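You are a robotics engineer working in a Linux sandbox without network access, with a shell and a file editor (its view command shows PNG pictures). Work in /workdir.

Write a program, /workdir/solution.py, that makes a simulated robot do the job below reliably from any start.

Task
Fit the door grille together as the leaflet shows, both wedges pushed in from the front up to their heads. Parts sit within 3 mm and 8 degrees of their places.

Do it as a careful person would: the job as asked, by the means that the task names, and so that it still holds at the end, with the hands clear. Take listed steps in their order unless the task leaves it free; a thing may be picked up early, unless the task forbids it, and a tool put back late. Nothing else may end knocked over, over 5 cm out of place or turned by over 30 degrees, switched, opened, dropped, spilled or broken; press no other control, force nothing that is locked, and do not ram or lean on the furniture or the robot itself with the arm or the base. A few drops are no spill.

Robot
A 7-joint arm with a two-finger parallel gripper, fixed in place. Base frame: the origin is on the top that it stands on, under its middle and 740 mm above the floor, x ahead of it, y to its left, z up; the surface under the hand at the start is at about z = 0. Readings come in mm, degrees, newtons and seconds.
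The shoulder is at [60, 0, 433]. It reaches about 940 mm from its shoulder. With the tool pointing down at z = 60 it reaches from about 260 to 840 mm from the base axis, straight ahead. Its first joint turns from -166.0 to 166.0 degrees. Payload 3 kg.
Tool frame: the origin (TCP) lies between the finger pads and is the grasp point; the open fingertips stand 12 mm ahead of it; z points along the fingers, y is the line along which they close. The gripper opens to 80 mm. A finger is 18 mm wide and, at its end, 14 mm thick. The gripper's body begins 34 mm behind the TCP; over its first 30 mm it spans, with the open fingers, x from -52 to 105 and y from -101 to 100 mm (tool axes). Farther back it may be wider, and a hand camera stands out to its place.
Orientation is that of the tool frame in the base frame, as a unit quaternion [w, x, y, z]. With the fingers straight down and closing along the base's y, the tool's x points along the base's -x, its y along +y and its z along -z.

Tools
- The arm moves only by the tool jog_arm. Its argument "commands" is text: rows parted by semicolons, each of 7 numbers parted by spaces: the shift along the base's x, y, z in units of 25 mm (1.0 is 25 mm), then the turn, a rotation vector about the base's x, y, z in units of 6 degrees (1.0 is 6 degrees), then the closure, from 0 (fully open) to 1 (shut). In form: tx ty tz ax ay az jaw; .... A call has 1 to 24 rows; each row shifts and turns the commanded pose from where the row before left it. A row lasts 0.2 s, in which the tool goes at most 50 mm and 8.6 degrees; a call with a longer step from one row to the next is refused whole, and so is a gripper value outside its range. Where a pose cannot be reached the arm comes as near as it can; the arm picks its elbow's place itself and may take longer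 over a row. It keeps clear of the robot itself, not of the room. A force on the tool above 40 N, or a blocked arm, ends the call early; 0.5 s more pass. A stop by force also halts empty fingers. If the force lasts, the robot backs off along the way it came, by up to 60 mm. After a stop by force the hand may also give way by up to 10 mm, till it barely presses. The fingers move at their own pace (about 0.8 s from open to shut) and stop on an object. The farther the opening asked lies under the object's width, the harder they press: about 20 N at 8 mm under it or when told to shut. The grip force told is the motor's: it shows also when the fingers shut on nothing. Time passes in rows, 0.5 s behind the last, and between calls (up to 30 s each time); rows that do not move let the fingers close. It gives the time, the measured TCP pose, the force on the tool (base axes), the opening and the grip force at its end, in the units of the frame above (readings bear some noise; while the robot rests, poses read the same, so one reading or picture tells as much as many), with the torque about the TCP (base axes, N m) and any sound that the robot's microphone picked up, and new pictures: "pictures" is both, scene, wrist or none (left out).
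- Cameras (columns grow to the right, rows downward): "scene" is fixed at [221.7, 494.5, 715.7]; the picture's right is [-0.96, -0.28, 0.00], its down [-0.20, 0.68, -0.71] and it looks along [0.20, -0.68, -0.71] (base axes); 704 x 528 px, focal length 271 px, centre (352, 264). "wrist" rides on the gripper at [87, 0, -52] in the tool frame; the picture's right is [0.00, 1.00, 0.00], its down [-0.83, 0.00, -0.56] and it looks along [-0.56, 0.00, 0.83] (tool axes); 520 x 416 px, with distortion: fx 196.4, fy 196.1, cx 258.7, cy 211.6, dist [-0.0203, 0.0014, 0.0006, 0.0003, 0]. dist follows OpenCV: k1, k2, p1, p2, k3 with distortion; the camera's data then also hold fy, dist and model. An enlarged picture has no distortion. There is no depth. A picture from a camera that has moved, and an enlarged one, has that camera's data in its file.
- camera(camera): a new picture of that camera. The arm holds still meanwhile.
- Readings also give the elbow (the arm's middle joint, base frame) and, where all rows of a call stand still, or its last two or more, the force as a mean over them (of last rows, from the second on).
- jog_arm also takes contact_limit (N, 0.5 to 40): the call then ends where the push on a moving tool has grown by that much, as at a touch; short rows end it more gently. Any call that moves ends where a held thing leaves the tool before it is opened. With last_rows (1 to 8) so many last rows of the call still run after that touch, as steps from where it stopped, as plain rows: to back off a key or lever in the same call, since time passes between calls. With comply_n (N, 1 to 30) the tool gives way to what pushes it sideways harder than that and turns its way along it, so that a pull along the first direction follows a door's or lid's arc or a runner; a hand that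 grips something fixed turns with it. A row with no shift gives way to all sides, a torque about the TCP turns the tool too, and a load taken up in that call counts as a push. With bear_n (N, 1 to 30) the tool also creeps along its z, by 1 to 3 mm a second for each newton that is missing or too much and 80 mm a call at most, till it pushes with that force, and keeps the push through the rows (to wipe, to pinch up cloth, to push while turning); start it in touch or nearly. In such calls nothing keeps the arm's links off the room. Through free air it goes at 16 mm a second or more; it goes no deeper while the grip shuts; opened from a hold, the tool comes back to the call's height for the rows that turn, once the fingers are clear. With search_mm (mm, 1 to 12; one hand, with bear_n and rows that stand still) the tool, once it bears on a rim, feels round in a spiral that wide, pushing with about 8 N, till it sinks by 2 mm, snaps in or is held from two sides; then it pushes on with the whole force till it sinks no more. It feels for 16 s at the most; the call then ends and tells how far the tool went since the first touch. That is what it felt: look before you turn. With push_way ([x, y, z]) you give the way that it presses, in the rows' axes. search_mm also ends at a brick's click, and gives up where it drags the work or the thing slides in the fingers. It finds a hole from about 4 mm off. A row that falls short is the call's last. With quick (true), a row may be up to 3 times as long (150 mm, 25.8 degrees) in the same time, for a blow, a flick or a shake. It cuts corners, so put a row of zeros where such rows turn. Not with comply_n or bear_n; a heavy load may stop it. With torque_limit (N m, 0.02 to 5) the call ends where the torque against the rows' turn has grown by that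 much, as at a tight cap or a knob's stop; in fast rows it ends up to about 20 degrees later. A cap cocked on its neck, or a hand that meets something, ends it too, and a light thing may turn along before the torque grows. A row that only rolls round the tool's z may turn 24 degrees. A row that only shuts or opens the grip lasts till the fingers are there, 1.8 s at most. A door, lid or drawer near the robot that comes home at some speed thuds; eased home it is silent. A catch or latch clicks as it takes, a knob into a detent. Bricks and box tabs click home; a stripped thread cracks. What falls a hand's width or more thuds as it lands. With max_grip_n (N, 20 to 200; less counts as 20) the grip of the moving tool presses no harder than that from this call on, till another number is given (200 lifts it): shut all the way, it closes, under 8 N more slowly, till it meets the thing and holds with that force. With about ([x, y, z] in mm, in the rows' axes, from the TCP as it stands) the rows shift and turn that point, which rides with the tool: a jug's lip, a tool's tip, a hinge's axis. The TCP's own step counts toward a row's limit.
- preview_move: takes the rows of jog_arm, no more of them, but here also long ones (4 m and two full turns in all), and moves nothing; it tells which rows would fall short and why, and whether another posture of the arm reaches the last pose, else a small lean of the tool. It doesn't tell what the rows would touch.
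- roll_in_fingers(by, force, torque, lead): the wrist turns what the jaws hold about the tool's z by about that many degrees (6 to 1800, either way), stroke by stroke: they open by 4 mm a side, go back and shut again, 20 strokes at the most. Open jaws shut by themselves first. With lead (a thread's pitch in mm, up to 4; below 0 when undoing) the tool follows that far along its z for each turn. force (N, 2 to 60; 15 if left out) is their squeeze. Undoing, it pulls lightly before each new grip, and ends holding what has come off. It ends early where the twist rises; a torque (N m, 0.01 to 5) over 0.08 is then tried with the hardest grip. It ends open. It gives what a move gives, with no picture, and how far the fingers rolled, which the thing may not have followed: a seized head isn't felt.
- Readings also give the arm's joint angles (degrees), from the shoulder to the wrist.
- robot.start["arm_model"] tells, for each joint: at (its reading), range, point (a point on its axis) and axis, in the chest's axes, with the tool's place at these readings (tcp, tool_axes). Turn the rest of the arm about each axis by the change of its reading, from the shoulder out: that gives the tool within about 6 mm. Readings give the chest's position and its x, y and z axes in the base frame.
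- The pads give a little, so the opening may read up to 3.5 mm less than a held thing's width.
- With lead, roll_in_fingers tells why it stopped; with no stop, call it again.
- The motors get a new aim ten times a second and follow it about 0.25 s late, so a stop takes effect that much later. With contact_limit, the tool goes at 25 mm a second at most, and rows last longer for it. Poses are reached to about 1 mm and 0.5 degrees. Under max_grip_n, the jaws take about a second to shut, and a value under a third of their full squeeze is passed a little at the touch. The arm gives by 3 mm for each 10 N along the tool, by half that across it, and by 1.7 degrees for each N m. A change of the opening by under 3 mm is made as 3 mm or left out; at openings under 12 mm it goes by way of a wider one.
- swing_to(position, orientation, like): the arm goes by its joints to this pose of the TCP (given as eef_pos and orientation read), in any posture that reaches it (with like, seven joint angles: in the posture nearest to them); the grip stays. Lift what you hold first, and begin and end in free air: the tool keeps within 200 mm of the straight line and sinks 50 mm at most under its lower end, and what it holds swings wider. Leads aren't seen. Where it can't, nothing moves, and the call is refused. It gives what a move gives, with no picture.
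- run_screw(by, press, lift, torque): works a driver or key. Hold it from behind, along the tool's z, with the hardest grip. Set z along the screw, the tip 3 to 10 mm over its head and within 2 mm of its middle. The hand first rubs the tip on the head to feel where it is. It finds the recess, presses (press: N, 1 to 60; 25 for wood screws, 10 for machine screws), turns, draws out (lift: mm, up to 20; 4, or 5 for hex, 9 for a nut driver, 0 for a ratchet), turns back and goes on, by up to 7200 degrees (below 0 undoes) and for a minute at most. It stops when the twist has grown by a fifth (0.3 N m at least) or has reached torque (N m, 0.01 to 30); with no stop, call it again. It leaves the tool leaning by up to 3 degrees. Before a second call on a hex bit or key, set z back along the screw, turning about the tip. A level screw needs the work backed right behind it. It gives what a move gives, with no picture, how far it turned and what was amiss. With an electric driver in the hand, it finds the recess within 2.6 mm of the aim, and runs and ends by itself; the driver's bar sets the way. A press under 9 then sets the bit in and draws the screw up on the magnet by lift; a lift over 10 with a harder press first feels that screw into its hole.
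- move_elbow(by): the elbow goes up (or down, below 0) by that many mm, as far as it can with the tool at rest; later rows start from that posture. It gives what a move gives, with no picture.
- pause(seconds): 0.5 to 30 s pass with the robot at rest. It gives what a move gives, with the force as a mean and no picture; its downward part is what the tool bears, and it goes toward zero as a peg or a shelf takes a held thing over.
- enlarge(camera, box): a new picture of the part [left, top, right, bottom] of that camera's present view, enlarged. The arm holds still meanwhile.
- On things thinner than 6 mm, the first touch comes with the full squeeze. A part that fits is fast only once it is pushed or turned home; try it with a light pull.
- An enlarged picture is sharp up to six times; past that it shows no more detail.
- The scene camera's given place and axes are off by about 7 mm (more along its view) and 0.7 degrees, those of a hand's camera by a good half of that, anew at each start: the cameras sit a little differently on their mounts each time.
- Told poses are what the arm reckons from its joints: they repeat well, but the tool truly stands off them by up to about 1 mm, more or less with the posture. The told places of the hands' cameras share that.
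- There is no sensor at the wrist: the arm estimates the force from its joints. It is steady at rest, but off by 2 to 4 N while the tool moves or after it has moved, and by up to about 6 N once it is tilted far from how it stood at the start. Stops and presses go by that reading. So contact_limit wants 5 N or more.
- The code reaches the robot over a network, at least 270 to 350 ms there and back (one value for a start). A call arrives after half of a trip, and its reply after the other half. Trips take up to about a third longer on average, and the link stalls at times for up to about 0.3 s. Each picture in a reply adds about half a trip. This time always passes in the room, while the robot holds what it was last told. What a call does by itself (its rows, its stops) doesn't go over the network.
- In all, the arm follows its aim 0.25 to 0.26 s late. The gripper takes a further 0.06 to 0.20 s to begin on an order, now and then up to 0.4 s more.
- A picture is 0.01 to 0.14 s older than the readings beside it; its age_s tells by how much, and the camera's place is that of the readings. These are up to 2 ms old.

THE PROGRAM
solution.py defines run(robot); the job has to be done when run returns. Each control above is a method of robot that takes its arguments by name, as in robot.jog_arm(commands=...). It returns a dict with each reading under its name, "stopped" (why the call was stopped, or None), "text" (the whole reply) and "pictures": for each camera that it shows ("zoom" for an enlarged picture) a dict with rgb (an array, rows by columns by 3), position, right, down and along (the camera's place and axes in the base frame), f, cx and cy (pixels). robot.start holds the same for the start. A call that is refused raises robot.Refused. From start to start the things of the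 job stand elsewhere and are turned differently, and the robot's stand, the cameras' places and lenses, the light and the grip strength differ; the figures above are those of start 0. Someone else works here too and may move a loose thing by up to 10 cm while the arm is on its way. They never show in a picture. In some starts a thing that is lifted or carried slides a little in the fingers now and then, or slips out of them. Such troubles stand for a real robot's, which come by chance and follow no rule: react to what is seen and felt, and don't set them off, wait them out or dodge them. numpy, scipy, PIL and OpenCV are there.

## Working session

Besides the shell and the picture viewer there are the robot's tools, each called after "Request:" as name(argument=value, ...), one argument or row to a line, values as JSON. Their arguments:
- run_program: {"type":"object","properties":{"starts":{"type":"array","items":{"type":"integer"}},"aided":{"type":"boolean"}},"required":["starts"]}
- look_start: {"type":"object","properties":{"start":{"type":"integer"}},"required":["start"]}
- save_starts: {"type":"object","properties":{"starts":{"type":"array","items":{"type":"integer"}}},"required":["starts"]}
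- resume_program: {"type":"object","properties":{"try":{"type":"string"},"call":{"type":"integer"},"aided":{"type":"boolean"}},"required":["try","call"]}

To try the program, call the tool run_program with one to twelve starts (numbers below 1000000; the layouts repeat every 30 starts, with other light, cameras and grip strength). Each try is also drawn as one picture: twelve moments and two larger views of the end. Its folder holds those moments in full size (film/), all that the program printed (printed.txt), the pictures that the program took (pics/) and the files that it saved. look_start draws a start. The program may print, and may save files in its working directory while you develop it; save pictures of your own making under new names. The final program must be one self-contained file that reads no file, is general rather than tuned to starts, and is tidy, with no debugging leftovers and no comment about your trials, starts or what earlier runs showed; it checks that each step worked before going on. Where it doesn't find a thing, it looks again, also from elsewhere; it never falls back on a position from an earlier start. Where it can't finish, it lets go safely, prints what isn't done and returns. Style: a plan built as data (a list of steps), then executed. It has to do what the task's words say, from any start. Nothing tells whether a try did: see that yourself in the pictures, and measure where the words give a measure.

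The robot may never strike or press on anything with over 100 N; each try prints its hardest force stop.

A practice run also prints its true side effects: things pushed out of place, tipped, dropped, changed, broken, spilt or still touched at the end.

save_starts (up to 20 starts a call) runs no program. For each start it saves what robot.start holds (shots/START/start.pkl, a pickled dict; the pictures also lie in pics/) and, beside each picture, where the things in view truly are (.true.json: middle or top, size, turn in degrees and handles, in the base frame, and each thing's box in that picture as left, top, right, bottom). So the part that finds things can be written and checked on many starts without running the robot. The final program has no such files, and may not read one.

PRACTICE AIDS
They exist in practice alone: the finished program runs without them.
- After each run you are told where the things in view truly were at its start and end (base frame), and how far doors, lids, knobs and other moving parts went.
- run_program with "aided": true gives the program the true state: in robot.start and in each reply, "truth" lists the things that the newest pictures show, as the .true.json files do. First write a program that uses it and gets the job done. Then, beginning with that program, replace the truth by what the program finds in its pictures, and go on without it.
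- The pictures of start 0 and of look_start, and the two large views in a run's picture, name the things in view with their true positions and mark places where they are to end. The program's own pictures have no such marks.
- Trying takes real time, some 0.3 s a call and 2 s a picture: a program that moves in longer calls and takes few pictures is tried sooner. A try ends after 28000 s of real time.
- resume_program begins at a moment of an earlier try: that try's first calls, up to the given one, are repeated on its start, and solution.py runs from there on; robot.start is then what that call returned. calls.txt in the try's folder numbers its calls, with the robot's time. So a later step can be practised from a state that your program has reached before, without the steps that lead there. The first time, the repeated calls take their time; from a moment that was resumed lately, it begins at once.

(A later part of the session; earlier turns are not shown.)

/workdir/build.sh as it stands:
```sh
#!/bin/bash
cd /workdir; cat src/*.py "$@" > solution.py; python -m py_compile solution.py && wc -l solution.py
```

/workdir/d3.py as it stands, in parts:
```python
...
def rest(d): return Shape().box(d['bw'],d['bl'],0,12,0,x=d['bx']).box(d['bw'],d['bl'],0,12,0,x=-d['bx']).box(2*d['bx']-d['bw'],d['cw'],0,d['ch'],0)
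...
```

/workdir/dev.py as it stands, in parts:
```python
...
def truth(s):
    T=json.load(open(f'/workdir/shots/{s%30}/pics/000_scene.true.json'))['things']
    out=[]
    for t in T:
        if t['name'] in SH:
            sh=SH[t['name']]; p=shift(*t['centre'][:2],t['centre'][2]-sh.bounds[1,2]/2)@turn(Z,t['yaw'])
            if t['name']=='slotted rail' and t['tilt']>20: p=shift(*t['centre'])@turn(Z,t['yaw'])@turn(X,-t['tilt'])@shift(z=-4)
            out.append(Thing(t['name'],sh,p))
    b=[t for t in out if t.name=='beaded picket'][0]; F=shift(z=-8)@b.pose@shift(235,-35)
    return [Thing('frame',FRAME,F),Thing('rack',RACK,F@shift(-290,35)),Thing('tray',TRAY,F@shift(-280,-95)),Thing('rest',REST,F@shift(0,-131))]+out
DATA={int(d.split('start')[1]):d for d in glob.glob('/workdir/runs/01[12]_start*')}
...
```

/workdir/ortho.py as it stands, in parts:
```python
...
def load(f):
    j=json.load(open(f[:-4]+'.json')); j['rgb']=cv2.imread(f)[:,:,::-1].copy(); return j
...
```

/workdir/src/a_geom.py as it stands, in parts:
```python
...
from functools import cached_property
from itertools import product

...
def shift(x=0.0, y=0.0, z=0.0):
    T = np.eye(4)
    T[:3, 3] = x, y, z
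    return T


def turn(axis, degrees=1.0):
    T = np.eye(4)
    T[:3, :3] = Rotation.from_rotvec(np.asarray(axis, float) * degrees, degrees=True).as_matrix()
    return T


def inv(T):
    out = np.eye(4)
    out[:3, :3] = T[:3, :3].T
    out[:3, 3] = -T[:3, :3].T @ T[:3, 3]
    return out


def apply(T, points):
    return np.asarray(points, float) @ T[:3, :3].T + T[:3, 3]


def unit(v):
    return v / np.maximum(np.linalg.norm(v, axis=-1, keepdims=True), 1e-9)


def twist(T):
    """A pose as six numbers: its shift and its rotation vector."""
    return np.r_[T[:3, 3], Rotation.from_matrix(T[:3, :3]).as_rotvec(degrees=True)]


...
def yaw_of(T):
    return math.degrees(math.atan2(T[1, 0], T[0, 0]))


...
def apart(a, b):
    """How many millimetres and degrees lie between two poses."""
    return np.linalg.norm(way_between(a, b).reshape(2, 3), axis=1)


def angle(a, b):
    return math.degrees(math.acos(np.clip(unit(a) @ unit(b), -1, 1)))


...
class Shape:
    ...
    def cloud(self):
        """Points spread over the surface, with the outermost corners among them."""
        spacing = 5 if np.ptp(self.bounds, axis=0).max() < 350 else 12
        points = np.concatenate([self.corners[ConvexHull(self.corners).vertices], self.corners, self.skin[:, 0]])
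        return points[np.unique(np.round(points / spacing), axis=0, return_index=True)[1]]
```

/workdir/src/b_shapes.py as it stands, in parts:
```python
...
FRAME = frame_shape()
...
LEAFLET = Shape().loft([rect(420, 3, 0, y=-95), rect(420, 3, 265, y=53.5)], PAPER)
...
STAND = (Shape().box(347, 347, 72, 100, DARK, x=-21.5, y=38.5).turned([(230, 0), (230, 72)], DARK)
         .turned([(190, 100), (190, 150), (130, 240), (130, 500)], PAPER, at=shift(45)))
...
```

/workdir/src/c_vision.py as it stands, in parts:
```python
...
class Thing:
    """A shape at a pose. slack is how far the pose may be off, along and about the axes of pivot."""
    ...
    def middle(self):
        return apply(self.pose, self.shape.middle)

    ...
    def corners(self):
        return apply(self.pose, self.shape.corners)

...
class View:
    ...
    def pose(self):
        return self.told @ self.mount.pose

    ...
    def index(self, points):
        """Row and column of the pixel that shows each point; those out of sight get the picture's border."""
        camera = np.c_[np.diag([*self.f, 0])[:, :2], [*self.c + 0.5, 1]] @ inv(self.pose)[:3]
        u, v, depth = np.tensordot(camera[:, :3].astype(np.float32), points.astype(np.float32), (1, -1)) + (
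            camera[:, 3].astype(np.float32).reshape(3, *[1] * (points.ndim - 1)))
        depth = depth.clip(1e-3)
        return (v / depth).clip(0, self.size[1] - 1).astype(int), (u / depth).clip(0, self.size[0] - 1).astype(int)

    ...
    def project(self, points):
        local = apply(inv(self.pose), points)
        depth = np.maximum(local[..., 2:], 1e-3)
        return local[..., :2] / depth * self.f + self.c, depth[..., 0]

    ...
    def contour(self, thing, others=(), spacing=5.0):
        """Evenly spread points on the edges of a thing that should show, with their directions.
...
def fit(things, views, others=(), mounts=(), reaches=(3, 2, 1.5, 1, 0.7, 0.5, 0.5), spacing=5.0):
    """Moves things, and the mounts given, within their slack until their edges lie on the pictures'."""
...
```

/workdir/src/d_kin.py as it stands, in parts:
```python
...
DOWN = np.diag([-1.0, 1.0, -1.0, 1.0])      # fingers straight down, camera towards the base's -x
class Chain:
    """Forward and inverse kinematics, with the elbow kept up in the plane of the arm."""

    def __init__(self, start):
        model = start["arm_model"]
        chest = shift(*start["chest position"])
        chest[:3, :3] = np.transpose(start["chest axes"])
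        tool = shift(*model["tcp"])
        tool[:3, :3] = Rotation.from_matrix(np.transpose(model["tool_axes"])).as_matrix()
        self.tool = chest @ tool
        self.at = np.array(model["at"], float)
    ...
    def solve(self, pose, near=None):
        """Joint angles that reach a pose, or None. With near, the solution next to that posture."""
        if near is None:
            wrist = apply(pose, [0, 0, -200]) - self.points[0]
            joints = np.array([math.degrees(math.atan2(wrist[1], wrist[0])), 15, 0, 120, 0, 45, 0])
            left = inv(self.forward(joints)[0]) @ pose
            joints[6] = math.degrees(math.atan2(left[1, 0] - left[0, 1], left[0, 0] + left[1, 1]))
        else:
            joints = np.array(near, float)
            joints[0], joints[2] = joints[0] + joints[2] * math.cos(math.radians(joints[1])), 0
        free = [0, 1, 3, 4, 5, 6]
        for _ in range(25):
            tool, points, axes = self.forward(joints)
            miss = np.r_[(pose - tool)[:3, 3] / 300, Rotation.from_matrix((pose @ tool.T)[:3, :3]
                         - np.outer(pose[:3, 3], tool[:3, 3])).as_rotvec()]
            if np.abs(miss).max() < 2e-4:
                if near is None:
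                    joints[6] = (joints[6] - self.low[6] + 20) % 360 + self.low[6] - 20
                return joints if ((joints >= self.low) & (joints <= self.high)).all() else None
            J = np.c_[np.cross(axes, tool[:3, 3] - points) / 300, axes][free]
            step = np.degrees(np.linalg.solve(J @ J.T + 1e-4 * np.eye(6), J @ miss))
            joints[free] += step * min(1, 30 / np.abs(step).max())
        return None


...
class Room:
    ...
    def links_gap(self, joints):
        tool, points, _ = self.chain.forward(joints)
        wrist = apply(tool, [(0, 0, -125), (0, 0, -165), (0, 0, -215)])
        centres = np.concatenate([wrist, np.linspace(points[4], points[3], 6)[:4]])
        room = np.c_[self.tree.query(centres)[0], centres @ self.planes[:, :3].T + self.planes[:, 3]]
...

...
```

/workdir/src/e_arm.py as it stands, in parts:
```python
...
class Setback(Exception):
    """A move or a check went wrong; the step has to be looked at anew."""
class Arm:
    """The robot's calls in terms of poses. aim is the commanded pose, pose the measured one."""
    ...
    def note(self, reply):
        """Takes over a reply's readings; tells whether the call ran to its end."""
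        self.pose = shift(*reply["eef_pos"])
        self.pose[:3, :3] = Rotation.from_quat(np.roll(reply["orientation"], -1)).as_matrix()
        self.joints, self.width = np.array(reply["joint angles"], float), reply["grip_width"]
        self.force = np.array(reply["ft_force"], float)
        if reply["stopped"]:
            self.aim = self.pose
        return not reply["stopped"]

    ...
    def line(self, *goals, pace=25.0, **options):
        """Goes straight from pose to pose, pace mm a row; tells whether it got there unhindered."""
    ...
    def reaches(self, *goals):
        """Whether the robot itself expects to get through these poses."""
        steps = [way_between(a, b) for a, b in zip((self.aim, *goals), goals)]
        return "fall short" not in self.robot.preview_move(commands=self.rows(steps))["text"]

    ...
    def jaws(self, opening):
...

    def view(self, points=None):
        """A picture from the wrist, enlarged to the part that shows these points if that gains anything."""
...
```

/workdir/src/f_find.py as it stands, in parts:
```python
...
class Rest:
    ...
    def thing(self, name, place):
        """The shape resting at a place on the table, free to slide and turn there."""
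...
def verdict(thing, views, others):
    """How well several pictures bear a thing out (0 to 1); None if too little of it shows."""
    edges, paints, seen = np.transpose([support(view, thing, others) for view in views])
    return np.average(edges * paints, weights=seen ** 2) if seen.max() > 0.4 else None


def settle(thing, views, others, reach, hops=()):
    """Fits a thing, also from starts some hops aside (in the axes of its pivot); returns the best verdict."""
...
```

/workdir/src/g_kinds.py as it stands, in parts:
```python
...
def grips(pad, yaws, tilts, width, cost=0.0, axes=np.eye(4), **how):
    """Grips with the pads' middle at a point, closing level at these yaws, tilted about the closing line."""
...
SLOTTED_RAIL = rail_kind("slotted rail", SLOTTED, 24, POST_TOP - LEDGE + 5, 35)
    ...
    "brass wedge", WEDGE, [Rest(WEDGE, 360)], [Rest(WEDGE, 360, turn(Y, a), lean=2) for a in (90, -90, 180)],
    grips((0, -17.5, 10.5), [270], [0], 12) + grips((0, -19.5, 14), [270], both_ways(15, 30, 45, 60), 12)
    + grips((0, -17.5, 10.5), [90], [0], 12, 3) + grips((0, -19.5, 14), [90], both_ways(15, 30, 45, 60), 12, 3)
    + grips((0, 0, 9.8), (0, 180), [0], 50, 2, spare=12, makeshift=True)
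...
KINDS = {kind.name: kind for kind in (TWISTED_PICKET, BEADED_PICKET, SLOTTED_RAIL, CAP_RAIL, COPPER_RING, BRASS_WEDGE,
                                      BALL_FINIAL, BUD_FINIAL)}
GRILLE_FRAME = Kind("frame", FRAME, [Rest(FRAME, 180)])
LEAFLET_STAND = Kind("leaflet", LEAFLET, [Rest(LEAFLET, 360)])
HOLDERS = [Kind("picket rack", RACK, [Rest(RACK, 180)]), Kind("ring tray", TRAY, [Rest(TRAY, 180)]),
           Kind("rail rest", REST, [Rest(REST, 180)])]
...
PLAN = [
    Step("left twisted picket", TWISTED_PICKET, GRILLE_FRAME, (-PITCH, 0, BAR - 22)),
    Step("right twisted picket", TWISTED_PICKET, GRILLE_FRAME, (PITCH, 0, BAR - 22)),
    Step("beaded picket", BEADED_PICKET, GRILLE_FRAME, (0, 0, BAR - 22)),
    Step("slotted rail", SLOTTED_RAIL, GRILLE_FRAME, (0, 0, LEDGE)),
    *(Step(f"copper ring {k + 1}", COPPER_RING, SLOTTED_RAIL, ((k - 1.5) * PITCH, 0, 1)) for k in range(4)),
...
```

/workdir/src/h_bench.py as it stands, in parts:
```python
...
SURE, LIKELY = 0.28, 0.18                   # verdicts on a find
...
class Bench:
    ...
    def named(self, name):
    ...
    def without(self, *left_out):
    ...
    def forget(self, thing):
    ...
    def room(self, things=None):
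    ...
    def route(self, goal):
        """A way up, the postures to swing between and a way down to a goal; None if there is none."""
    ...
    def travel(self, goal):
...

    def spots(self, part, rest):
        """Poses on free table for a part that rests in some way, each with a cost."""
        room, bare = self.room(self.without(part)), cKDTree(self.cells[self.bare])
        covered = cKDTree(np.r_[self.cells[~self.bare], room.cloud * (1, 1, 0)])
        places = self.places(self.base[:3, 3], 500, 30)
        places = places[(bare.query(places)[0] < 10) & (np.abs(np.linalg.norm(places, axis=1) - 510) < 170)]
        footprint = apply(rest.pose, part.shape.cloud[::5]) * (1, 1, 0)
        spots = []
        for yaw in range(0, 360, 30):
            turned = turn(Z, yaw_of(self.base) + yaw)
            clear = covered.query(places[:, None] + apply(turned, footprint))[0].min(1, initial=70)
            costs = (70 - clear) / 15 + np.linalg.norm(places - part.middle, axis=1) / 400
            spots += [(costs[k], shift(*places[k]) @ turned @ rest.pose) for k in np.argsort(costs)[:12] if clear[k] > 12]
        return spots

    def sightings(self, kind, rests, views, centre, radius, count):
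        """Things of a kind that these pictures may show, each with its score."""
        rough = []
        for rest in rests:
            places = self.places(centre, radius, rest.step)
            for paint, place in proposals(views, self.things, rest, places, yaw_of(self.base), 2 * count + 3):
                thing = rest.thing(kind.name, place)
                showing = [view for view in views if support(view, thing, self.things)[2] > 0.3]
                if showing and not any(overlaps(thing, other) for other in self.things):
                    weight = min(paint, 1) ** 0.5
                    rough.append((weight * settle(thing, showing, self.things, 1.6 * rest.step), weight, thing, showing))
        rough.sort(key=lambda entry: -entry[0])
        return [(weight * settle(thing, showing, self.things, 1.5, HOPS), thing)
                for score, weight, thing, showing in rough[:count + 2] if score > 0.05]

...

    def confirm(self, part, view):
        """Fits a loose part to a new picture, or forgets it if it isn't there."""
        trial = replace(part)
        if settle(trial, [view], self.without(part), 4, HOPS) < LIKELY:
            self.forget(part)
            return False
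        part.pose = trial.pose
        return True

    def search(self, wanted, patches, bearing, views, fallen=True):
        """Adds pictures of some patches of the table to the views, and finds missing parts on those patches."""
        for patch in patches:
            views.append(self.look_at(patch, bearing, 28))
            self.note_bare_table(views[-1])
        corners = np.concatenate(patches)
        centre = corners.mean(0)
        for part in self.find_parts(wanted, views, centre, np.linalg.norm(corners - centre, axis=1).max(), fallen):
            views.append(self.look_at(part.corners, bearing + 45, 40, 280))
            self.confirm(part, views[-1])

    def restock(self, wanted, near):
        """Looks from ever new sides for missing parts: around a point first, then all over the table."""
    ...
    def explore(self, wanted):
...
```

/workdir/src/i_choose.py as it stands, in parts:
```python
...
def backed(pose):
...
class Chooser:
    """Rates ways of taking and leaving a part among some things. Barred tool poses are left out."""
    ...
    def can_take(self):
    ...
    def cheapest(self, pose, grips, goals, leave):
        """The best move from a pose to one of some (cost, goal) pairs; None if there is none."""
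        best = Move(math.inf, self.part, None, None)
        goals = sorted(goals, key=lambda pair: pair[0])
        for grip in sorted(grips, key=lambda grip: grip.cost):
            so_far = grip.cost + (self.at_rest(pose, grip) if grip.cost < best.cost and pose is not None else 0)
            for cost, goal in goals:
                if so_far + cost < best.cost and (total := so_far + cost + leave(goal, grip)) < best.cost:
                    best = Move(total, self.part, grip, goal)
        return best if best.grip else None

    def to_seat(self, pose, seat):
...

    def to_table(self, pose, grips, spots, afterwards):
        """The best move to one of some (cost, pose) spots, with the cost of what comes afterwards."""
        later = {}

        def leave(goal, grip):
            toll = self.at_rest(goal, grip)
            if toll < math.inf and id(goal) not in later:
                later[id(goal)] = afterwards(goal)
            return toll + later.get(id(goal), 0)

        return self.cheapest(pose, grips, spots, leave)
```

```bash
cd /workdir && python - <<'EOF'
p='/workdir/src/g_kinds.py'; s=open(p).read()
s=s.replace('[270]','[@@]').replace('[90], [0]','[270], [0]').replace('[90], both','[270], both').replace('[@@]','[90]')
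open(p,'w').write(s)
EOF
cat > src/j_job.py <<'EOF'


# ---------------------------------------------------------------------------
# The job
# ---------------------------------------------------------------------------

TRIES = 8
SEATED = (2.0, 5.0)                         # millimetres and degrees within which a part counts as in its seat
HOPS_IN_HAND = [shift(*3 * sign * axis) for axis in (X, Z) for sign in (1, -1)]


def details(thing):
    """Groups of points that are worth a picture each: the whole of a short part, the ends of a long one."""
    size = np.ptp(thing.shape.bounds, axis=0)
    cube = np.array(list(product((-1, 1), repeat=3)))
    if size.max() < 100:
        return [apply(thing.pose, thing.shape.middle + cube * (size / 2 + 14))]
    end = (size == size.max()) * (size / 2 - 12)
    return [apply(thing.pose, thing.shape.middle + sign * end + cube * 30) for sign in (1, -1)]


class Job:
    def __init__(self, robot):
        self.arm = Arm(robot)
        self.bench = Bench(self.arm)
        self.fitted = {}                    # the part that each step has put in its seat
        self.barred = []                    # tool poses that the robot would not go to
        self.move = None                    # the move under way

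    def to_do(self):
        return [step for step in PLAN if step not in self.fitted]

    def seat(self, step, things):
        """A step's seat among some things."""
        return next(thing for thing in things if thing.name == step.onto.name).pose @ shift(*step.seat)

    def foresee(self, step):
        """The things that stay where they are, as they will stand when it is a step's turn."""
        things = self.bench.without(*self.bench.loose)
        for earlier in self.to_do()[:self.to_do().index(step)]:
            things.append(Thing(earlier.kind.name, earlier.kind.shape, self.seat(earlier, things)))
        return things

    # -- choosing --

    def chooser(self, part, things=None):
        return Chooser(self.bench, self.bench.things if things is None else things, part, self.barred)

    def aside(self, part, step):
        """A move that sets a part down where a step will be able to take it."""
        things = self.foresee(step)
        later, seat = self.chooser(part, [*things, *self.bench.loose]), self.seat(step, things)

        def afterwards(pose):
            move = later.to_seat(pose, seat)
            return move.cost if move else math.inf

        return self.chooser(part).to_table(part.pose, step.kind.grips, self.bench.spots(part, step.kind.laid), afterwards)

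    def choose(self, step):
        """The next move for a step, and whether it leads to the seat."""
        last_steps = {later.kind.name: later for later in self.to_do()}
        for part in self.bench.loose:
            later = last_steps[part.name]
            if later.kind is not step.kind and later.kind.laid and not self.chooser(part, self.foresee(later)).can_take():
                if move := self.aside(part, later):
                    return move, False
        parts, seat = [part for part in self.bench.loose if part.name == step.kind.name], self.seat(step, self.bench.things)
        for moves, direct in (((self.chooser(part).to_seat(part.pose, seat) for part in parts), True),
                              ((self.aside(part, step) for part in parts if step.kind.laid), False)):
            if move := min(filter(None, moves), key=lambda move: move.cost, default=None):
                return move, direct
        raise Setback("there is no way to take it" if parts else "it is not to be found")

    # -- taking and leaving --

    def take(self, move):
        arm, bench, part, grip = self.arm, self.bench, move.part, move.grip
        bench.travel(backed(part.pose @ grip.pose))
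        arm.jaws(grip.opening)
        if not bench.confirm(part, [arm.view(points) for points in details(part)]):
            raise Setback("it is no longer where it was")
        tool = part.pose @ grip.pose
        lifted = shift(z=KINDS[part.name].rise) @ tool
        if not arm.reaches(backed(tool), tool, lifted):
            self.barred.append(tool)
            raise Setback("the arm does not reach it that way")
        arm.line(backed(tool))
        if not arm.line(tool, pace=5, contact_limit=10):
            arm.line(backed(tool))
            raise Setback("the fingers met something")
        arm.jaws(0)
        if not (4 if grip.makeshift else grip.width - 4) < arm.width < grip.width + 2.5:
            arm.jaws(grip.opening)
            arm.line(backed(tool))
            raise Setback("the fingers did not close on it")
        bench.forget(part)
        bench.held = Thing(part.name, part.shape, inv(grip.pose), (3, 0.3, 0.3, 0.3, 6, 0.3), grip.pose)
        self.move = move
        if not arm.line(lifted, pace=5, contact_limit=20):
            raise Setback("it did not come up")

    def let_go(self):
        """Opens the fingers and draws them back; returns the part as it was held last."""
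        arm, bench = self.arm, self.bench
        part = replace(bench.held, pose=arm.pose @ bench.held.pose)
        arm.jaws(self.move.grip.opening)
        bench.held = None
        arm.line(backed(arm.aim), pace=10)
        return part

    def sight(self, base=None):
        """Measures how the part sits in the fingers and, in the same pictures, the thing that takes it."""
        arm, bench = self.arm, self.bench
        views = [arm.view(points) for points in details(replace(bench.held, pose=arm.pose @ bench.held.pose))]
        part = replace(bench.held, pose=arm.pose @ bench.held.pose)
        others = [thing for thing in bench.things if base is None or thing.name != base.name]
        bases = [base] if base else []
        score = settle(part, views, [*others, *bases], 3, HOPS_IN_HAND)
        fit([part, *bases], views, others, reaches=(2, 1.5, 1, 0.7, 0.5, 0.5))
        if score < LIKELY:
            raise Setback("it does not sit in the fingers as it should")
        bench.held.pose = inv(arm.pose) @ part.pose
        return part

    def set_down(self, move):
        arm, bench = self.arm, self.bench
        bench.travel(shift(z=KINDS[move.part.name].rise) @ move.goal @ move.grip.pose)
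        if not move.grip.makeshift:
            self.sight()
        tool = move.goal @ inv(bench.held.pose) if not move.grip.makeshift else move.goal @ move.grip.pose
        arm.line(shift(z=-1.5) @ tool, pace=2, contact_limit=8)
        self.let_go()
        part = KINDS[move.part.name].laid.thing(move.part.name, move.goal @ inv(KINDS[move.part.name].laid.pose))
        bench.things.append(part)
        bench.loose.append(part)
        if not bench.confirm(part, [arm.view(points) for points in details(part)]):
            raise Setback("it did not stay where it was set down")

    def insert(self, step, move):
        arm, bench, kind = self.arm, self.bench, step.kind
        base = replace(bench.named(step.onto.name)[0], slack=(1.5, 1.5, 0.1, 0.02, 0.02, 0.3), pivot=np.eye(4))
        in_base = inv(base.pose) @ move.goal

        def tool_at(offset):
            return base.pose @ in_base @ shift(*offset) @ inv(bench.held.pose)

        bench.travel(tool_at(kind.entries[0]))
        for offset in kind.entries:
            if not arm.line(tool_at(offset), pace=5, contact_limit=10):
                raise Setback("it met something on its way in")
            self.sight(base)
            arm.line(tool_at(offset))
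        way = -unit(kind.entries[-1])
        arm.line(tool_at(Z * kind.drop + (0 if kind.drop else 1.5) * way), pace=2, contact_limit=kind.push)
        part = self.sight(base)
        if (apart(part.pose, base.pose @ in_base @ shift(z=kind.drop)) > SEATED).any():
            raise Setback("it did not go into its seat")
        self.let_go()
        part = Thing(kind.name, kind.shape, move.goal)
        bench.things.append(part)
        self.fitted[step] = part

    # -- the steps --

    def complete(self, step):
        self.bench.restock([step.kind for step in self.to_do()], self.arm.pose[:3, 3])
        while step not in self.fitted:
            move, direct = self.choose(step)
            self.take(move)
            if direct:
                self.insert(step, move)
            else:
                self.set_down(move)

    def run(self):
        self.bench.explore([step.kind for step in PLAN])
        for step in PLAN:
            self.complete(step)


def run(robot):
    Job(robot).run()
EOF
python - <<'EOF'
p='/workdir/src/h_bench.py'; s=open(p).read()
s=s.replace('''    def confirm(self, part, view):
        """Fits a loose part to a new picture, or forgets it if it isn't there."""''','''    def confirm(self, part, views):
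        """Fits a loose part to new pictures, or forgets it if it isn't there."""''').replace("settle(trial, [view], self","settle(trial, views, self").replace("self.confirm(part, views[-1])","self.confirm(part, views[-1:])")
open(p,'w').write(s)
p='/workdir/src/f_find.py'; s=open(p).read()
s=s.replace("if seen.max() > 0.4 else None","if seen.sum() > 0.35 else None")
open(p,'w').write(s)
EOF
cat > p1.py <<'EOF'
# offline planning with the true layouts
from dev import *
class FakeRobot: pass
def job_of(s):
    r=FakeRobot(); r.start=pickle.load(open(f'shots/{s%30}/start.pkl','rb')); J=Job(r); G=truth(s); b=J.bench
    b.things+=G; b.base=G[0].pose; b.loose=[g for g in G if g.name in KINDS]; back=b.base[:3,1]; L=[g for g in G if g.name=='leaflet'][0]
    if (L.middle-G[0].middle)@back<0: print('FLIP')
    b.planes=[(0,0,1,0),np.r_[-back,(L.corners@back).max()+20]]
    loc=apply(inv(b.base),b.cells); b.bare=(abs(loc[:,0])<420)&(loc[:,1]>-270)&(loc[:,1]<250)&(cKDTree(b.room().cloud*(1,1,0)).query(b.cells)[0]>8)
    return J
def gname(m):
    g=m.grip; return f'c{m.cost:.1f}/t{angle(g.pose[:3,2],-Z):.0f}'+('M' if g.makeshift else '')
def simulate(J,routes=True):
    b=J.bench; arm=J.arm; o=[]
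    def go(pose):
        if routes:
            r=b.route(pose)
            if r is None: o.append('NOROUTE')
        arm.aim=pose; arm.joints=arm.chain.solve(pose)
    for step in PLAN:
        for _ in range(4):
            try: m,direct=J.choose(step)
            except Setback as e: o.append(f'FAIL {step.what}: {e}'); return o
            k=KINDS[m.part.name]; tool=m.part.pose@m.grip.pose
            go(backed(tool)); arm.opening=arm.width=m.grip.width; arm.aim=shift(z=k.rise)@tool; arm.joints=arm.chain.solve(arm.aim)
            b.forget(m.part); b.held=Thing(k.name,k.shape,inv(m.grip.pose))
            go(m.goal@shift(*(k.entries[0] if direct else Z*k.rise))@m.grip.pose); b.held=None; arm.opening=m.grip.opening
            arm.aim=backed(m.goal@shift(z=k.drop*direct)@m.grip.pose); arm.joints=arm.chain.solve(arm.aim)
            t=Thing(k.name,k.shape,m.goal); b.things.append(t)
            if m.cost>2.5 or not direct: o.append(('' if direct else 'STAGE ')+k.name[:5]+' '+gname(m))
            if direct: J.fitted[step]=t; break
            b.loose.append(t)
        else: o.append('LOOP'); return o
    return o
if __name__=='__main__':
    for s in map(int,sys.argv[1:]):
        t0=time.time(); o=simulate(job_of(s)); print(s,'%.0fs'%(time.time()-t0),'; '.join(o),flush=True)
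EOF
export OMP_NUM_THREADS=1 OPENBLAS_NUM_THREADS=1; (timeout 500 python p1.py 0 2 > a.txt 2>&1 &  timeout 500 python p1.py 3 5 > b.txt 2>&1; wait); cat a.txt b.txt
```

```text
0 19s STAGE slott c11.7/t10; slott c4.3/t10; brass c5.1/t15; FAIL right wedge: there is no way to take it
2 10s NOROUTE; FAIL slotted rail: there is no way to take it
3 21s FAIL slotted rail: there is no way to take it
Traceback (most recent call last):
  File "/workdir/p1.py", line 37, in <module>
    t0=time.time(); o=simulate(job_of(s)); print(s,'%.0fs'%(time.time()-t0),'; '.join(o),flush=True)
                               ~~~~~~^^^
  File "/workdir/p1.py", line 6, in job_of
    b.things+=G; b.base=G[0].pose; b.loose=[g for g in G if g.name in KINDS]; back=b.base[:3,1]; L=[g for g in G if g.name=='leaflet'][0]
                                                                                                   ~~~~~~~~~~~~~~~~~~~~~~~~~~~~~~~~~~~^^^
IndexError: list index out of range
```

```bash
cd /workdir && cat > d20.py <<'EOF'
from p1 import *
for s in range(20):
    n=[t.name for t in truth(s)]
    if len(n)!=19: print(s,len(n),[k for k in SH if n.count(k)<{'twisted picket':2,'copper ring':4,'brass wedge':2,'ball finial':2}.get(k,1)],end='; ')
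print()
def why(c,pose,g,seat=False):
    tool=pose@g.pose; way=[shift(z=c.kind.rise)@tool,tool,backed(tool)]
    if seat: way=[pose@shift(*o)@g.pose for o in (*c.kind.entries,Z*c.kind.drop)]
    gaps=np.min([c.room.gaps(p,g.opening) for p in way],0); q=[c.room.chain.solve(p) for p in way]
    return f'{gaps[:2]} '+('noIK' if any(x is None for x in q) else 'link %.0f q5 %.0f'%(min(c.room.links_gap(x) for x in q),max(abs(x[4]) for x in q)))+' toll %.1f'%(c.at_seat if seat else c.at_rest)(pose,g)
if __name__=='__main__':
  for s in (0,2,3):
    J=job_of(s); b=J.bench; p=b.named('slotted rail')[0]; c=J.chooser(p); print(s,twist(inv(b.base)@p.pose))
    for g in c.kind.grips:
        w=why(c,p.pose,g)
        if not g.makeshift or 'inf' not in w: print('  ',g.makeshift,g.cost,w)
    if s==0:
        c=J.chooser(p,J.foresee(PLAN[3]))
        for g in c.kind.grips[:8]: print('  seat',g.cost,why(c,J.seat(PLAN[3],b.things),g,True))
EOF
python d20.py
```

```text
4 18 ['leaflet']; 5 18 ['leaflet']; 6 18 ['leaflet']; 8 18 ['leaflet']; 13 18 ['leaflet']; 14 18 ['leaflet']; 15 18 ['leaflet']; 16 18 ['leaflet']; 17 18 ['leaflet']; 
0 [  21. -108.   12.    0.    0.   -1.]
   False 0.0 [ 5. 22.] link 20 q5 0 toll 0.0
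   False 0.0 [ 5. 22.] link 20 q5 0 toll 0.0
   False 1.0 [ 7.3 24.3] link 21 q5 0 toll 0.0
   False 1.0 [ 7.3 24.3] link 21 q5 0 toll 0.0
   False 2.5 [ 7.47 13.1 ] link 36 q5 24 toll 0.2
   False 2.5 [ 7.45 22.99] link 54 q5 18 toll 0.0
   False 2.5 [ 7.45 22.99] link 54 q5 18 toll 0.0
   False 2.5 [ 7.47 13.1 ] link 36 q5 24 toll 0.2
  seat 0.0 [13.08  2.8 ] link 47 q5 0 toll inf
  seat 0.0 [13.08  2.8 ] link 47 q5 0 toll inf
  seat 1.0 [13.08  5.1 ] link 50 q5 0 toll 1.8
  seat 1.0 [13.08  5.1 ] link 50 q5 0 toll 1.8
  seat 2.5 [13.08 11.93] link 53 q5 35 toll 0.9
  seat 2.5 [13.08 -9.34] link 54 q5 2 toll inf
  seat 2.5 [13.08 12.39] link 54 q5 2 toll 0.3
  seat 2.5 [13.08 -9.34] link 53 q5 35 toll inf
2 [-13.09 -69.46   7.85 -38.     0.66  -1.93]
   False 0.0 [-12.95 -22.68] link 30 q5 61 toll inf
   False 0.0 [-12.95 -22.68] link 30 q5 61 toll inf
   False 1.0 [-11.14 -22.68] link 32 q5 60 toll inf
   False 1.0 [-11.14 -22.68] link 32 q5 60 toll inf
   False 2.5 [ -9.74 -21.53] link 23 q5 77 toll inf
   False 2.5 [ -9.74 -21.53] noIK toll inf
   False 2.5 [ -9.74 -21.53] link 10 q5 44 toll inf
   False 2.5 [ -9.74 -21.53] link 23 q5 77 toll inf
3 [ 23. -83.  12.   0.   0.  -2.]
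   False 0.0 [ 9.36 22.  ] link 15 q5 0 toll 0.0
   False 0.0 [ 9.36 22.  ] link 15 q5 0 toll 0.0
   False 1.0 [10.91 24.3 ] link 16 q5 0 toll 0.0
   False 1.0 [10.91 24.3 ] link 16 q5 0 toll 0.0
   False 2.5 [12.42  7.92] link 29 q5 16 toll 1.2
   False 2.5 [12.73 22.97] link 36 q5 6 toll 0.0
   False 2.5 [12.73 22.97] link 36 q5 6 toll 0.0
   False 2.5 [12.42  7.92] link 29 q5 16 toll 1.2
```

```bash
cd /workdir && cat > d21.py <<'EOF'
from d20 import *
J=job_of(2); b=J.bench; p=b.named('slotted rail')[0]; c=J.chooser(p)
for g in c.kind.grips:
    if g.makeshift and angle((p.pose@g.pose)[:3,2],-Z)<9: print('  ',g.cost,why(c,p.pose,g))
for s in (0,3):
    J=job_of(s); b=J.bench; p=b.named('slotted rail')[0]; S=b.spots(p,SLOTTED_RAIL.laid); S.sort(key=lambda x:x[0]); print(len(S))
    c=J.chooser(p,[*J.foresee(PLAN[3]),*b.loose])
    for cost,pose in S[:8]: print('%.1f'%cost,twist(inv(b.base)@pose)[[0,1,5]],why(c,pose,c.kind.grips[2]))
EOF
python d21.py | tail -n +2
```

```text
   2.0 [-2.21 10.89] noIK toll inf
   2.0 [-2.21 10.89] noIK toll inf
   2.0 [-0.09 15.05] noIK toll inf
   2.0 [-0.09 15.05] noIK toll inf
28
2.6 [-190.  110.    0.] [1.3  1.55] link 28 q5 0 toll inf
2.6 [-190.  110.  180.] [1.3  1.55] link 28 q5 0 toll inf
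2.9 [-190.  140.    0.] [  1.3  -14.22] link 54 q5 0 toll inf
3.1 [ 80. 140.   0.] [ 1.3  -7.97] link 61 q5 0 toll inf
3.1 [ 20. 140. 180.] [  1.3  -15.04] link 58 q5 0 toll inf
3.1 [ 50. 140. 180.] [  1.3 -15.1] link 59 q5 0 toll inf
3.1 [110. 140. 180.] [  1.3  -17.32] link 57 q5 0 toll inf
3.1 [-70. 140.   0.] [  1.3  -12.32] link 62 q5 0 toll inf
32
2.2 [-80. 110. 180.] [ 1.3  -2.65] link 34 q5 0 toll inf
2.2 [-80. 110.   0.] [ 1.3  -2.65] link 34 q5 0 toll inf
2.4 [130. 140.   0.] [ 1.3  -1.53] noIK toll inf
2.4 [-110.  110.  180.] [ 1.3  -2.65] link 38 q5 0 toll inf
2.4 [-110.  110.    0.] [ 1.3  -2.65] link 38 q5 0 toll inf
2.4 [100. 140.   0.] [ 1.3  -5.16] noIK toll inf
2.4 [100. 140. 180.] [ 1.3  -5.16] link 67 q5 0 toll inf
2.4 [130. 140. 180.] [ 1.3  -1.53] link 74 q5 0 toll inf
```

```bash
cd /workdir && python - <<'EOF'
p='/workdir/src/i_choose.py'; s=open(p).read()
s=s[:s.index('\n    def to_table')]
s=s.replace("if grip.cost < best.cost and pose is not None else 0","if grip.cost < best.cost else 0")
open(p,'w').write(s)
p='/workdir/src/h_bench.py'; s=open(p).read()
a=s.index('    def spots('); b=s.index('    def sightings(')
s=s[:a]+'''    def spots(self, part, rest):
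        """For each of several headings, poses on free table for a resting part, each with a cost, best first."""
        covered = cKDTree(np.r_[self.cells[~self.bare, :2], self.room(self.without(part)).cloud[:, :2]])
        places = self.places(self.base[:3, 3], 500, 20)
        places = places[np.abs(np.linalg.norm(places, axis=1) - 510) < 200]
        footprint = apply(rest.pose, part.shape.cloud[::5])
        for yaw in range(0, 360, 15):
            turned = turn(Z, yaw_of(self.base) + yaw)
            clear = covered.query((places[:, None] + apply(turned, footprint))[..., :2])[0].min(1, initial=60)
            costs = (60 - clear) / 15 + np.linalg.norm(places - part.middle, axis=1) / 400
            yield [(costs[k], shift(*places[k]) @ turned @ rest.pose) for k in np.argsort(costs) if clear[k] > 10]

'''+s[b:]
open(p,'w').write(s)
p='/workdir/src/j_job.py'; s=open(p).read()
a=s.index('\n        def afterwards(pose)'); b=s.index('    def choose(')
s=s[:a]+'''        now, goals = self.chooser(part), []
        for spots in self.bench.spots(part, step.kind.laid):
            goals += islice(((cost + move.cost, pose) for cost, pose in spots if (move := later.to_seat(pose, seat))), 2)
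        return now.cheapest(part.pose, step.kind.grips, goals, now.at_rest)

'''+s[b:]
open(p,'w').write(s)
p='/workdir/src/a_geom.py'; s=open(p).read()
s=s.replace("import product","import islice, product")
open(p,'w').write(s)
EOF
cat > d21.py <<'EOF'
from d20 import *
J=job_of(2); b=J.bench; p=b.named('slotted rail')[0]; c=J.chooser(p); ch=J.arm.chain; print(twist(b.base))
ch.low-=100; ch.high+=100
for g in c.kind.grips:
    if g.makeshift and angle((p.pose@g.pose)[:3,2],-Z)<9: print('  ',twist(p.pose@g.pose),ch.solve(p.pose@g.pose),ch.solve(backed(p.pose@g.pose)))
for s in range(20):
    G=truth(s); F=G[0].pose; print(s,twist(F)[[0,1,5]].round(),[(twist(inv(F)@t.pose)[[0,1,2,3,5]].round().astype(int).tolist()) for t in G if 'rail' in t.name])
EOF
python d21.py | tail -n +2
```

```text
[ 470. -155.    0.   -0.   -0. -180.]
   [ 482.99  -88.26   15.99 -176.97    3.09   -0.08] None [  -8.36   31.51    0.    142.99   27.13    6.54 -213.36]
   [482.99 -88.26  15.99   3.14 179.86   4.71] None [ -8.36  31.51   0.   142.99  27.13   6.54 -33.36]
   [483.02 -87.39  15.96 172.97  -3.02  -0.18] None [ -16.56   31.87    0.    140.94  -51.51    8.67 -143.48]
   [ 483.02  -87.39   15.96   -3.13 -179.52   10.98] None [-16.56  31.86   0.   140.94 -51.51   8.67  36.52]
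0 [ 470.   45. -180.] [[21, -108, 12, 0, -1], [0, -162, 12, 0, 0]]
1 [ 470.   45. -180.] [[23, -101, 12, 0, -5], [0, -162, 12, 0, 0]]
2 [ 470. -155. -180.] [[-13, -69, 8, -38, -2], [0, -162, 12, 0, 0]]
3 [  45. -470.   90.] [[23, -83, 12, 0, -2], [0, -162, 12, 0, 0]]
4 [ 470. -155. -180.] [[20, -107, 12, 0, 1], [0, -162, 12, 0, 0]]
5 [ 223. -442.  135.] [[-18, -96, 12, 0, 4], [0, -162, 12, 0, 0]]
6 [ 470.   45. -180.] [[-14, -74, 8, -42, 0], [0, -162, 12, 0, 0]]
7 [ 470.   45. -180.] [[56, -75, 8, -43, 1], [0, -162, 12, 0, 0]]
8 [ 442.  223. -135.] [[-1, -100, 12, 0, 0], [0, -162, 12, 0, 0]]
9 [ 294. -371.  135.] [[-19, -68, 7, -32, -1], [0, -162, 12, 0, 0]]
10 [ 470.   45. -180.] [[-18, -107, 12, 0, 0], [0, -162, 12, 0, 0]]
11 [ 223. -442.  135.] [[15, -90, 12, 0, 10], [0, -162, 12, 0, 0]]
12 [420.  -5. 180.] [[1, -84, 12, 0, 1], [0, -162, 12, 0, 0]]
13 [ 470.   45. -180.] [[-27, -94, 12, 0, 13], [0, -162, 12, 0, 0]]
14 [ 371.  294. -135.] [[21, -88, 12, 0, 4], [0, -162, 12, 0, 0]]
15 [ 470.   45. -180.] [[71, -81, 11, 0, 4], [0, -162, 12, 0, 0]]
16 [ 223. -442.  135.] [[55, -73, 7, -34, 6], [0, -158, 12, 0, 2]]
17 [ 223. -442.  135.] [[25, -90, 12, 0, -5], [0, -162, 12, 0, 0]]
18 [ 223. -442.  135.] [[0, -99, 12, 0, 0], [-1, -157, 12, 0, -2]]
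19 [ 223. -442.  135.] [[0, -99, 12, 0, 0], [0, -162, 12, 0, 0]]
```

```bash
cd /workdir && python - <<'EOF'
p='/workdir/src/d_kin.py'; s=open(p).read()
s=s.replace('"""Forward and inverse kinematics, with the elbow kept up in the plane of the arm."""\n','"""Forward and inverse kinematics, with the upper arm and the forearm rolled as little as may be."""\n\n    STIFF = np.array([0, 0, 4, 0, 1, 0, 0])\n')
s=s.replace('''            joints[0], joints[2] = joints[0] + joints[2] * math.cos(math.radians(joints[1])), 0
        free = [0, 1, 3, 4, 5, 6]
''','')
s=s.replace('''            if np.abs(miss).max() < 2e-4:
''','''            J = np.c_[np.cross(axes, tool[:3, 3] - points) / 300, axes].T
            u, gains, v = np.linalg.svd(J)
            step = np.degrees((miss @ u * gains / (gains ** 2 + 1e-4)) @ v[:6])
            step -= v[6] * (v[6] @ (self.STIFF * (joints + step))) / (v[6] @ (self.STIFF * v[6]) + 0.2)
            if np.abs(miss).max() < 2e-4 and np.abs(step).max() < 0.3:
''')
s=s.replace('''            J = np.c_[np.cross(axes, tool[:3, 3] - points) / 300, axes][free]
            step = np.degrees(np.linalg.solve(J @ J.T + 1e-4 * np.eye(6), J @ miss))
            joints[free] += step * min(1, 30 / np.abs(step).max())
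''','''            joints += step * min(1, 30 / np.abs(step).max())
''').replace("for _ in range(25):","for _ in range(30):")
open(p,'w').write(s)
EOF
cat > d21.py <<'EOF'
from d20 import *
J=job_of(2); ch=J.arm.chain; n=[0]; f0=ch.forward
def fw(q): n[0]+=1; return f0(q)
ch.forward=fw
for r in (300,400,490,600,750):
    for roll in (0,3,10,30,60):
        n[0]=0; t0=time.time(); q=ch.solve(shift(r,0,16)@turn(X,roll)@turn(Z,180)@DOWN); print(r,roll,n[0],'%.1fms'%(1e3*(time.time()-t0)),None if q is None else q.round())
EOF
python d21.py | tail -n +2
```

```text
300 0 7 3.8ms None
300 3 8 1.9ms None
300 10 9 2.0ms None
300 30 9 2.0ms [-12.  39.   4. 152. 100.  28.  68.]
300 60 11 2.5ms [-47.  49.  14. 146.  57.  43.  84.]
400 0 7 1.6ms [  -0.   41.   -0.  153.    0.  -15. -180.]
400 3 7 1.6ms [  -6.   42.    3.  153.   -4.  -15. -180.]
400 10 8 1.8ms [ -21.   43.   10.  153.  -13.  -13. -181.]
400 30 8 1.8ms [-17.  40.  11. 141.  82.  23.  90.]
400 60 9 2.0ms [-36.  49.  12. 133.  60.  51.  93.]
490 0 6 1.3ms [  -0.   43.   -0.  140.    0.   -2. -180.]
490 3 7 1.6ms [  -6.   43.    4.  140.   -1.   -2. -182.]
490 10 8 1.8ms [ -20.   44.   14.  139.   -2.   -1. -188.]
490 30 10 2.3ms None
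490 60 8 2.3ms [-31.  53.  12. 120.  59.  55. 103.]
600 0 6 1.4ms [  -0.   48.   -0.  120.   -0.   12. -180.]
600 3 6 1.4ms [  -4.   48.    3.  119.    3.   12. -185.]
600 10 6 1.5ms [ -11.   49.    9.  119.   12.   14. -196.]
600 30 7 1.6ms None
600 60 7 1.7ms None
750 0 6 1.3ms [  -0.   64.   -0.   82.   -0.   34. -180.]
750 3 6 1.3ms [  -2.   64.    1.   82.    3.   34. -184.]
750 10 6 1.4ms [  -5.   65.    4.   81.   11.   35. -192.]
750 30 6 1.4ms None
750 60 7 1.6ms None
```

```bash
cd /workdir && python - <<'EOF'
p='/workdir/dev.py'; s=open(p).read()
s=s.replace("    return [Thing('frame',FRAME,F)","    if not any(t.name=='leaflet' for t in out): out.append(Thing('leaflet',LEAFLET,F@shift(-100,287)))\n    return [Thing('frame',FRAME,F)")
open(p,'w').write(s)
EOF
export OMP_NUM_THREADS=1 OPENBLAS_NUM_THREADS=1; (timeout 560 python p1.py 0 1 2 3 4 5 6 7 8 9 > a.txt 2>&1 &  timeout 560 python p1.py 10 11 12 13 14 15 16 17 18 19 > b.txt 2>&1; wait); cat a.txt b.txt
```

```text
0 41s STAGE slott c8.3/t0; slott c3.0/t10; brass c5.1/t15; FAIL right wedge: there is no way to take it
1 28s NOROUTE; STAGE slott c7.0/t0; slott c2.8/t10; brass c7.0/t45; ball  c2.7/t30
2 37s NOROUTE; FAIL slotted rail: there is no way to take it
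3 44s STAGE slott c7.0/t0; slott c2.8/t10; brass c3.5/t0; brass c3.7/t0; NOROUTE; NOROUTE; bud f c4.8/t15
4 118s STAGE slott c6.9/t0; slott c2.9/t10; NOROUTE; STAGE brass c8.7/t45M; FAIL right wedge: there is no way to take it
5 80s STAGE slott c5.3/t0; STAGE brass c8.6/t45M; slott c2.9/t10; FAIL right wedge: there is no way to take it
6 81s FAIL slotted rail: there is no way to take it
7 39s STAGE ball  c5.5/t15; NOROUTE; FAIL slotted rail: there is no way to take it
8 65s STAGE bud f c3.9/t15; STAGE slott c5.1/t0; slott c2.8/t10; NOROUTE; FAIL right wedge: there is no way to take it
9 17s FAIL slotted rail: there is no way to take it
10 30s STAGE slott c7.2/t0; slott c2.8/t10; brass c3.9/t15; NOROUTE; ball  c6.4/t30
11 55s STAGE slott c6.9/t0; slott c2.8/t10; FAIL left wedge: there is no way to take it
12 31s STAGE bud f c3.9/t15; NOROUTE; STAGE slott c6.7/t0; slott c2.9/t10; FAIL copper ring 4: there is no way to take it
13 37s STAGE slott c8.0/t0; slott c3.1/t10; brass c3.6/t0; brass c3.8/t15; NOROUTE; NOROUTE; ball  c5.3/t30
14 70s STAGE slott c6.9/t0; slott c2.8/t10; brass c4.9/t30; FAIL right wedge: there is no way to take it
15 41s STAGE slott c10.2/t10; STAGE brass c12.1/t45M; slott c2.9/t10; brass c4.5/t15; NOROUTE
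16 36s FAIL slotted rail: there is no way to take it
17 28s NOROUTE; STAGE slott c5.3/t0; slott c3.1/t10; FAIL left wedge: there is no way to take it
18 51s STAGE slott c7.5/t0; slott c2.9/t10; brass c3.7/t0; FAIL right wedge: there is no way to take it
19 102s STAGE slott c6.0/t0; slott c3.4/t0; NOROUTE; brass c9.4/t45; FAIL bud finial: there is no way to take it
```

```bash
cd /workdir && cat > exp5.py <<'EOF'


# ---- dev wrapper ----
import pickle,time,os,traceback
np.set_printoptions(precision=1,suppress=True,linewidth=200)
LOG=[]; SHOTS=[]
class Counting:
    def __init__(s,r,n=0): s.r=r; s.start=r.start; s.Refused=r.Refused; s.n=n; s.t=0; s.last=None
    def __getattr__(s,k):
        def call(**kw):
            s.n+=1
            try: rep=getattr(s.r,k)(**kw)
            except s.Refused as e: note('REFUSED',k,str(e)[:150]); raise
            s.t=rep.get('time_s',s.t); s.last=rep
            if rep.get('stopped'): note('  stop:',str(rep['stopped'])[:110],np.array(rep['ft_force']))
            if k=='preview_move' and 'fall short' in rep['text']: note('  preview:',rep['text'][:160])
            return rep
        return call
def note(*a): LOG.append(f'{R.n:3d} {R.t:4.0f}s '+' '.join(map(str,a))); open('log.txt','a').write(LOG[-1]+'\n')
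def draw(view,things,tag):
    im=np.clip(255*(view.rgb[:,:,::-1]/255.*1.2)**0.8,0,255).astype('u1').copy()
    for t,col in zip(things,((0,255,0),(255,0,255),(0,255,255))):
        P,D,r=view.contour(t,[o for o in things if o is not t],4)
        for p in view.project(apply(t.pose,P))[0]: im[int(round(p[1])),int(round(p[0]))]=col
    cv2.putText(im,tag,(5,18),0,0.55,(0,255,255),1); cv2.imwrite(f'o{R.n:03d}_{len(SHOTS):03d}.jpg',im); SHOTS.append(1)
SHAPES={k.name:k.shape for k in (*KINDS.values(),GRILLE_FRAME,LEAFLET_STAND,*HOLDERS)}; SHAPES['stand']=STAND
def save(J,name):
    b,a=J.bench,J.arm
    pickle.dump(dict(start=J.start0,n=R.n,things=[(t.name,t.pose,t.slack,t.pivot) for t in b.things],loose=[b.things.index(t) for t in b.loose],
        fitted={PLAN.index(s):b.things.index(t) for s,t in J.fitted.items()},base=b.base,planes=b.planes,bare=b.bare,mount=a.mount.pose,colour=a.mount.table_colour,
        cam=a.camera_readings,aim=a.aim,pose=a.pose,joints=a.joints,opening=a.opening,width=a.width,barred=J.barred),open(name,'wb'))
def restore(J,W):
    b,a=J.bench,J.arm; b.things=[Thing(n,SHAPES[n],p,s,v) for n,p,s,v in W['things']]; b.loose=[b.things[i] for i in W['loose']]
    J.fitted={PLAN[k]:b.things[i] for k,i in W['fitted'].items()}; b.base,b.planes,b.bare=W['base'],W['planes'],W['bare']; b.cells[:,2]=b.base[2,3]
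    a.mount.pose,a.mount.table_colour,a.camera_readings,a.aim,a.pose,a.joints,a.opening,a.width,J.barred=(W[k] for k in 'mount colour cam aim pose joints opening width barred'.split())
def instrument(J):
    b,a=J.bench,J.arm; V=[]
    def wrap(o,name,f):
        g=getattr(o,name); setattr(o,name,lambda *x,**k:f(g,*x,**k))
    def view(g,*x):
        V.append(g(*x)); VIEWS.append((R.n,a.pose,a.width,a.joints)); return V[-1]
    def confirm(g,part,views):
        p=part.pose; r=g(part,views); note(' confirm',part.name,r,'%.2f'%(verdict(part,views,b.without(part)) or 0),twist(inv(p)@part.pose))
        for v in views: draw(v,[part],'confirm')
        return r
    def take(g,m):
        note('TAKE',m.part.name,m.part.middle.round(),'cost %.1f tilt %.0f'%(m.cost,angle((m.part.pose@m.grip.pose)[:3,2],-Z)),'makeshift'*m.grip.makeshift); g(m); note(' width',a.width)
    def sight(g,base=None):
        n=len(V); h=b.held
        try: return g(base)
        finally:
            part=replace(h,pose=a.pose@h.pose); G=b.named(base.name)[0].pose if base else None
            note(' sight %.2f'%(verdict(part,V[n:],b.things) or 0),'hand',twist(h.pose@J.move.grip.pose),*(('base',twist(inv(G)@base.pose),'off',twist(inv(base.pose@inv(G)@J.move.goal)@part.pose)) if base else ()),'aim',(a.aim-a.pose)[:3,3],'F',a.force)
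            for v in V[n:]: draw(v,[part]+([base] if base else []),'sight')
    def complete(g,step):
        save(J,f'state{PLAN.index(step):02d}.pkl'); note('STEP',step.what); return g(step)
    def find(g,wanted,*x,**k):
        r=g(wanted,*x,**k)
        if wanted and J.bench.planes[1:] and len(J.fitted): note(' find',[w.name[:6] for w in wanted],[(t.name[:6],t.middle.round()) for t in r])
        return r
    wrap(a,'view',view); wrap(b,'confirm',confirm); wrap(J,'take',take); wrap(J,'sight',sight); wrap(J,'complete',complete); wrap(b,'find',find)
def run(robot):
    global R,VIEWS; VIEWS=[]
    W=pickle.loads(RESUME) if RESUME else None
    R=Counting(robot,W['n'] if W else 0)
    if W: R.start=W['start']
    J=Job(R); J.start0={k:v for k,v in R.start.items() if k!='truth'}
    if W: restore(J,W); J.bench.explore=lambda *a:None
    instrument(J)
    try: J.run()
    except Exception as e: note('EXC',repr(e)); print(LOG[-1]); open('log.txt','a').write(traceback.format_exc())
    save(J,'state_end.pkl'); pickle.dump(VIEWS,open('views.pkl','wb'))
    print(len(J.fitted),'fitted; t',R.t,'cpu',round(time.process_time()))
EOF
cat > mk.sh <<'EOF'
#!/bin/bash
# mk.sh [state.pkl] : dev build, optionally resuming from a saved state
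cd /workdir
python - "$@" <<'PY'
import sys,pickle
if len(sys.argv)>1:
    d=open(sys.argv[1],'rb').read(); W=pickle.loads(d); print('resume at call',W['n'])
    import zlib,base64; s=f"import zlib,base64\nRESUME=zlib.decompress(base64.b64decode({base64.b64encode(zlib.compress(d))!r}))\n"
else: s='RESUME=None\n'
open('resume_.py','w').write(s)
PY
./build.sh exp5.py resume_.py
EOF
chmod +x mk.sh; sed -i 's/        for step in PLAN:\n            self.complete/XX/' src/j_job.py; python - <<'EOF'
p='/workdir/src/j_job.py'; s=open(p).read()
s=s.replace("for step in PLAN:\n            self.complete(step)","for step in self.to_do():\n            self.complete(step)")
open(p,'w').write(s)
EOF
./mk.sh
```

```text
1592 solution.py
```

Request:
run_program(
  starts=[10],
)

```text
start 10: the program ran to its end; ended at 164 s after 75 calls; force stops 0; side effects: picket is still touched; picture: runs/016_start10/film.png
truly, at the start (base frame, mm): twisted picket middle [815.0, 10.0, 95.0], turned 180.0 degrees; ball finial middle [386.0, -92.0, 21.0], turned -19.0 degrees; beaded picket middle [705.0, 10.0, 95.0], turned -180.0 degrees; bud finial middle [427.0, -33.0, 22.0], turned 20.0 degrees; twisted picket middle [760.0, 10.0, 95.0], turned 180.0 degrees; ball finial middle [255.0, -2.0, 21.0], turned -86.0 degrees; copper ring middle [790.0, 170.0, 29.0], turned 180.0 degrees; copper ring middle [790.0, 110.0, 29.0], turned 180.0 degrees; copper ring middle [710.0, 170.0, 29.0], turned 180.0 degrees; copper ring middle [710.0, 110.0, 29.0], turned 180.0 degrees; slotted rail middle [488.0, 152.0, 16.0], turned -180.0 degrees; cap rail middle [470.0, 207.0, 16.0], turned 180.0 degrees; brass wedge middle [305.0, 158.0, 10.0], turned 159.0 degrees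; brass wedge middle [298.0, 249.0, 10.0], turned -147.0 degrees; leaflet middle [543.0, -246.0, 133.0], turned 177.0 degrees
truly, at the end (base frame, mm): twisted picket middle [521.0, 45.0, 121.0], turned -180.0 degrees; ball finial middle [386.0, -92.0, 21.0], turned -19.0 degrees; beaded picket middle [705.0, 10.0, 95.0], turned -180.0 degrees; bud finial middle [427.0, -33.0, 22.0], turned 20.0 degrees; twisted picket middle [760.0, 10.0, 95.0], turned 180.0 degrees; ball finial middle [255.0, -2.0, 21.0], turned -86.0 degrees; copper ring middle [790.0, 170.0, 29.0], turned 180.0 degrees; copper ring middle [790.0, 110.0, 29.0], turned 180.0 degrees; copper ring middle [710.0, 170.0, 29.0], turned 180.0 degrees; copper ring middle [710.0, 110.0, 29.0], turned 180.0 degrees; slotted rail middle [490.0, 285.0, 4.0], turned 0.0 degrees; cap rail middle [470.0, 207.0, 16.0], turned 180.0 degrees; brass wedge middle [305.0, 158.0, 10.0], turned 159.0 degrees; brass wedge middle [298.0, 249.0, 10.0], turned -147.0 degrees; leaflet middle [543.0, -246.0, 133.0], turned 177.0 degrees
 75  163s EXC Setback('it did not go into its seat')
0 fitted; t 163.1 cpu 39
```

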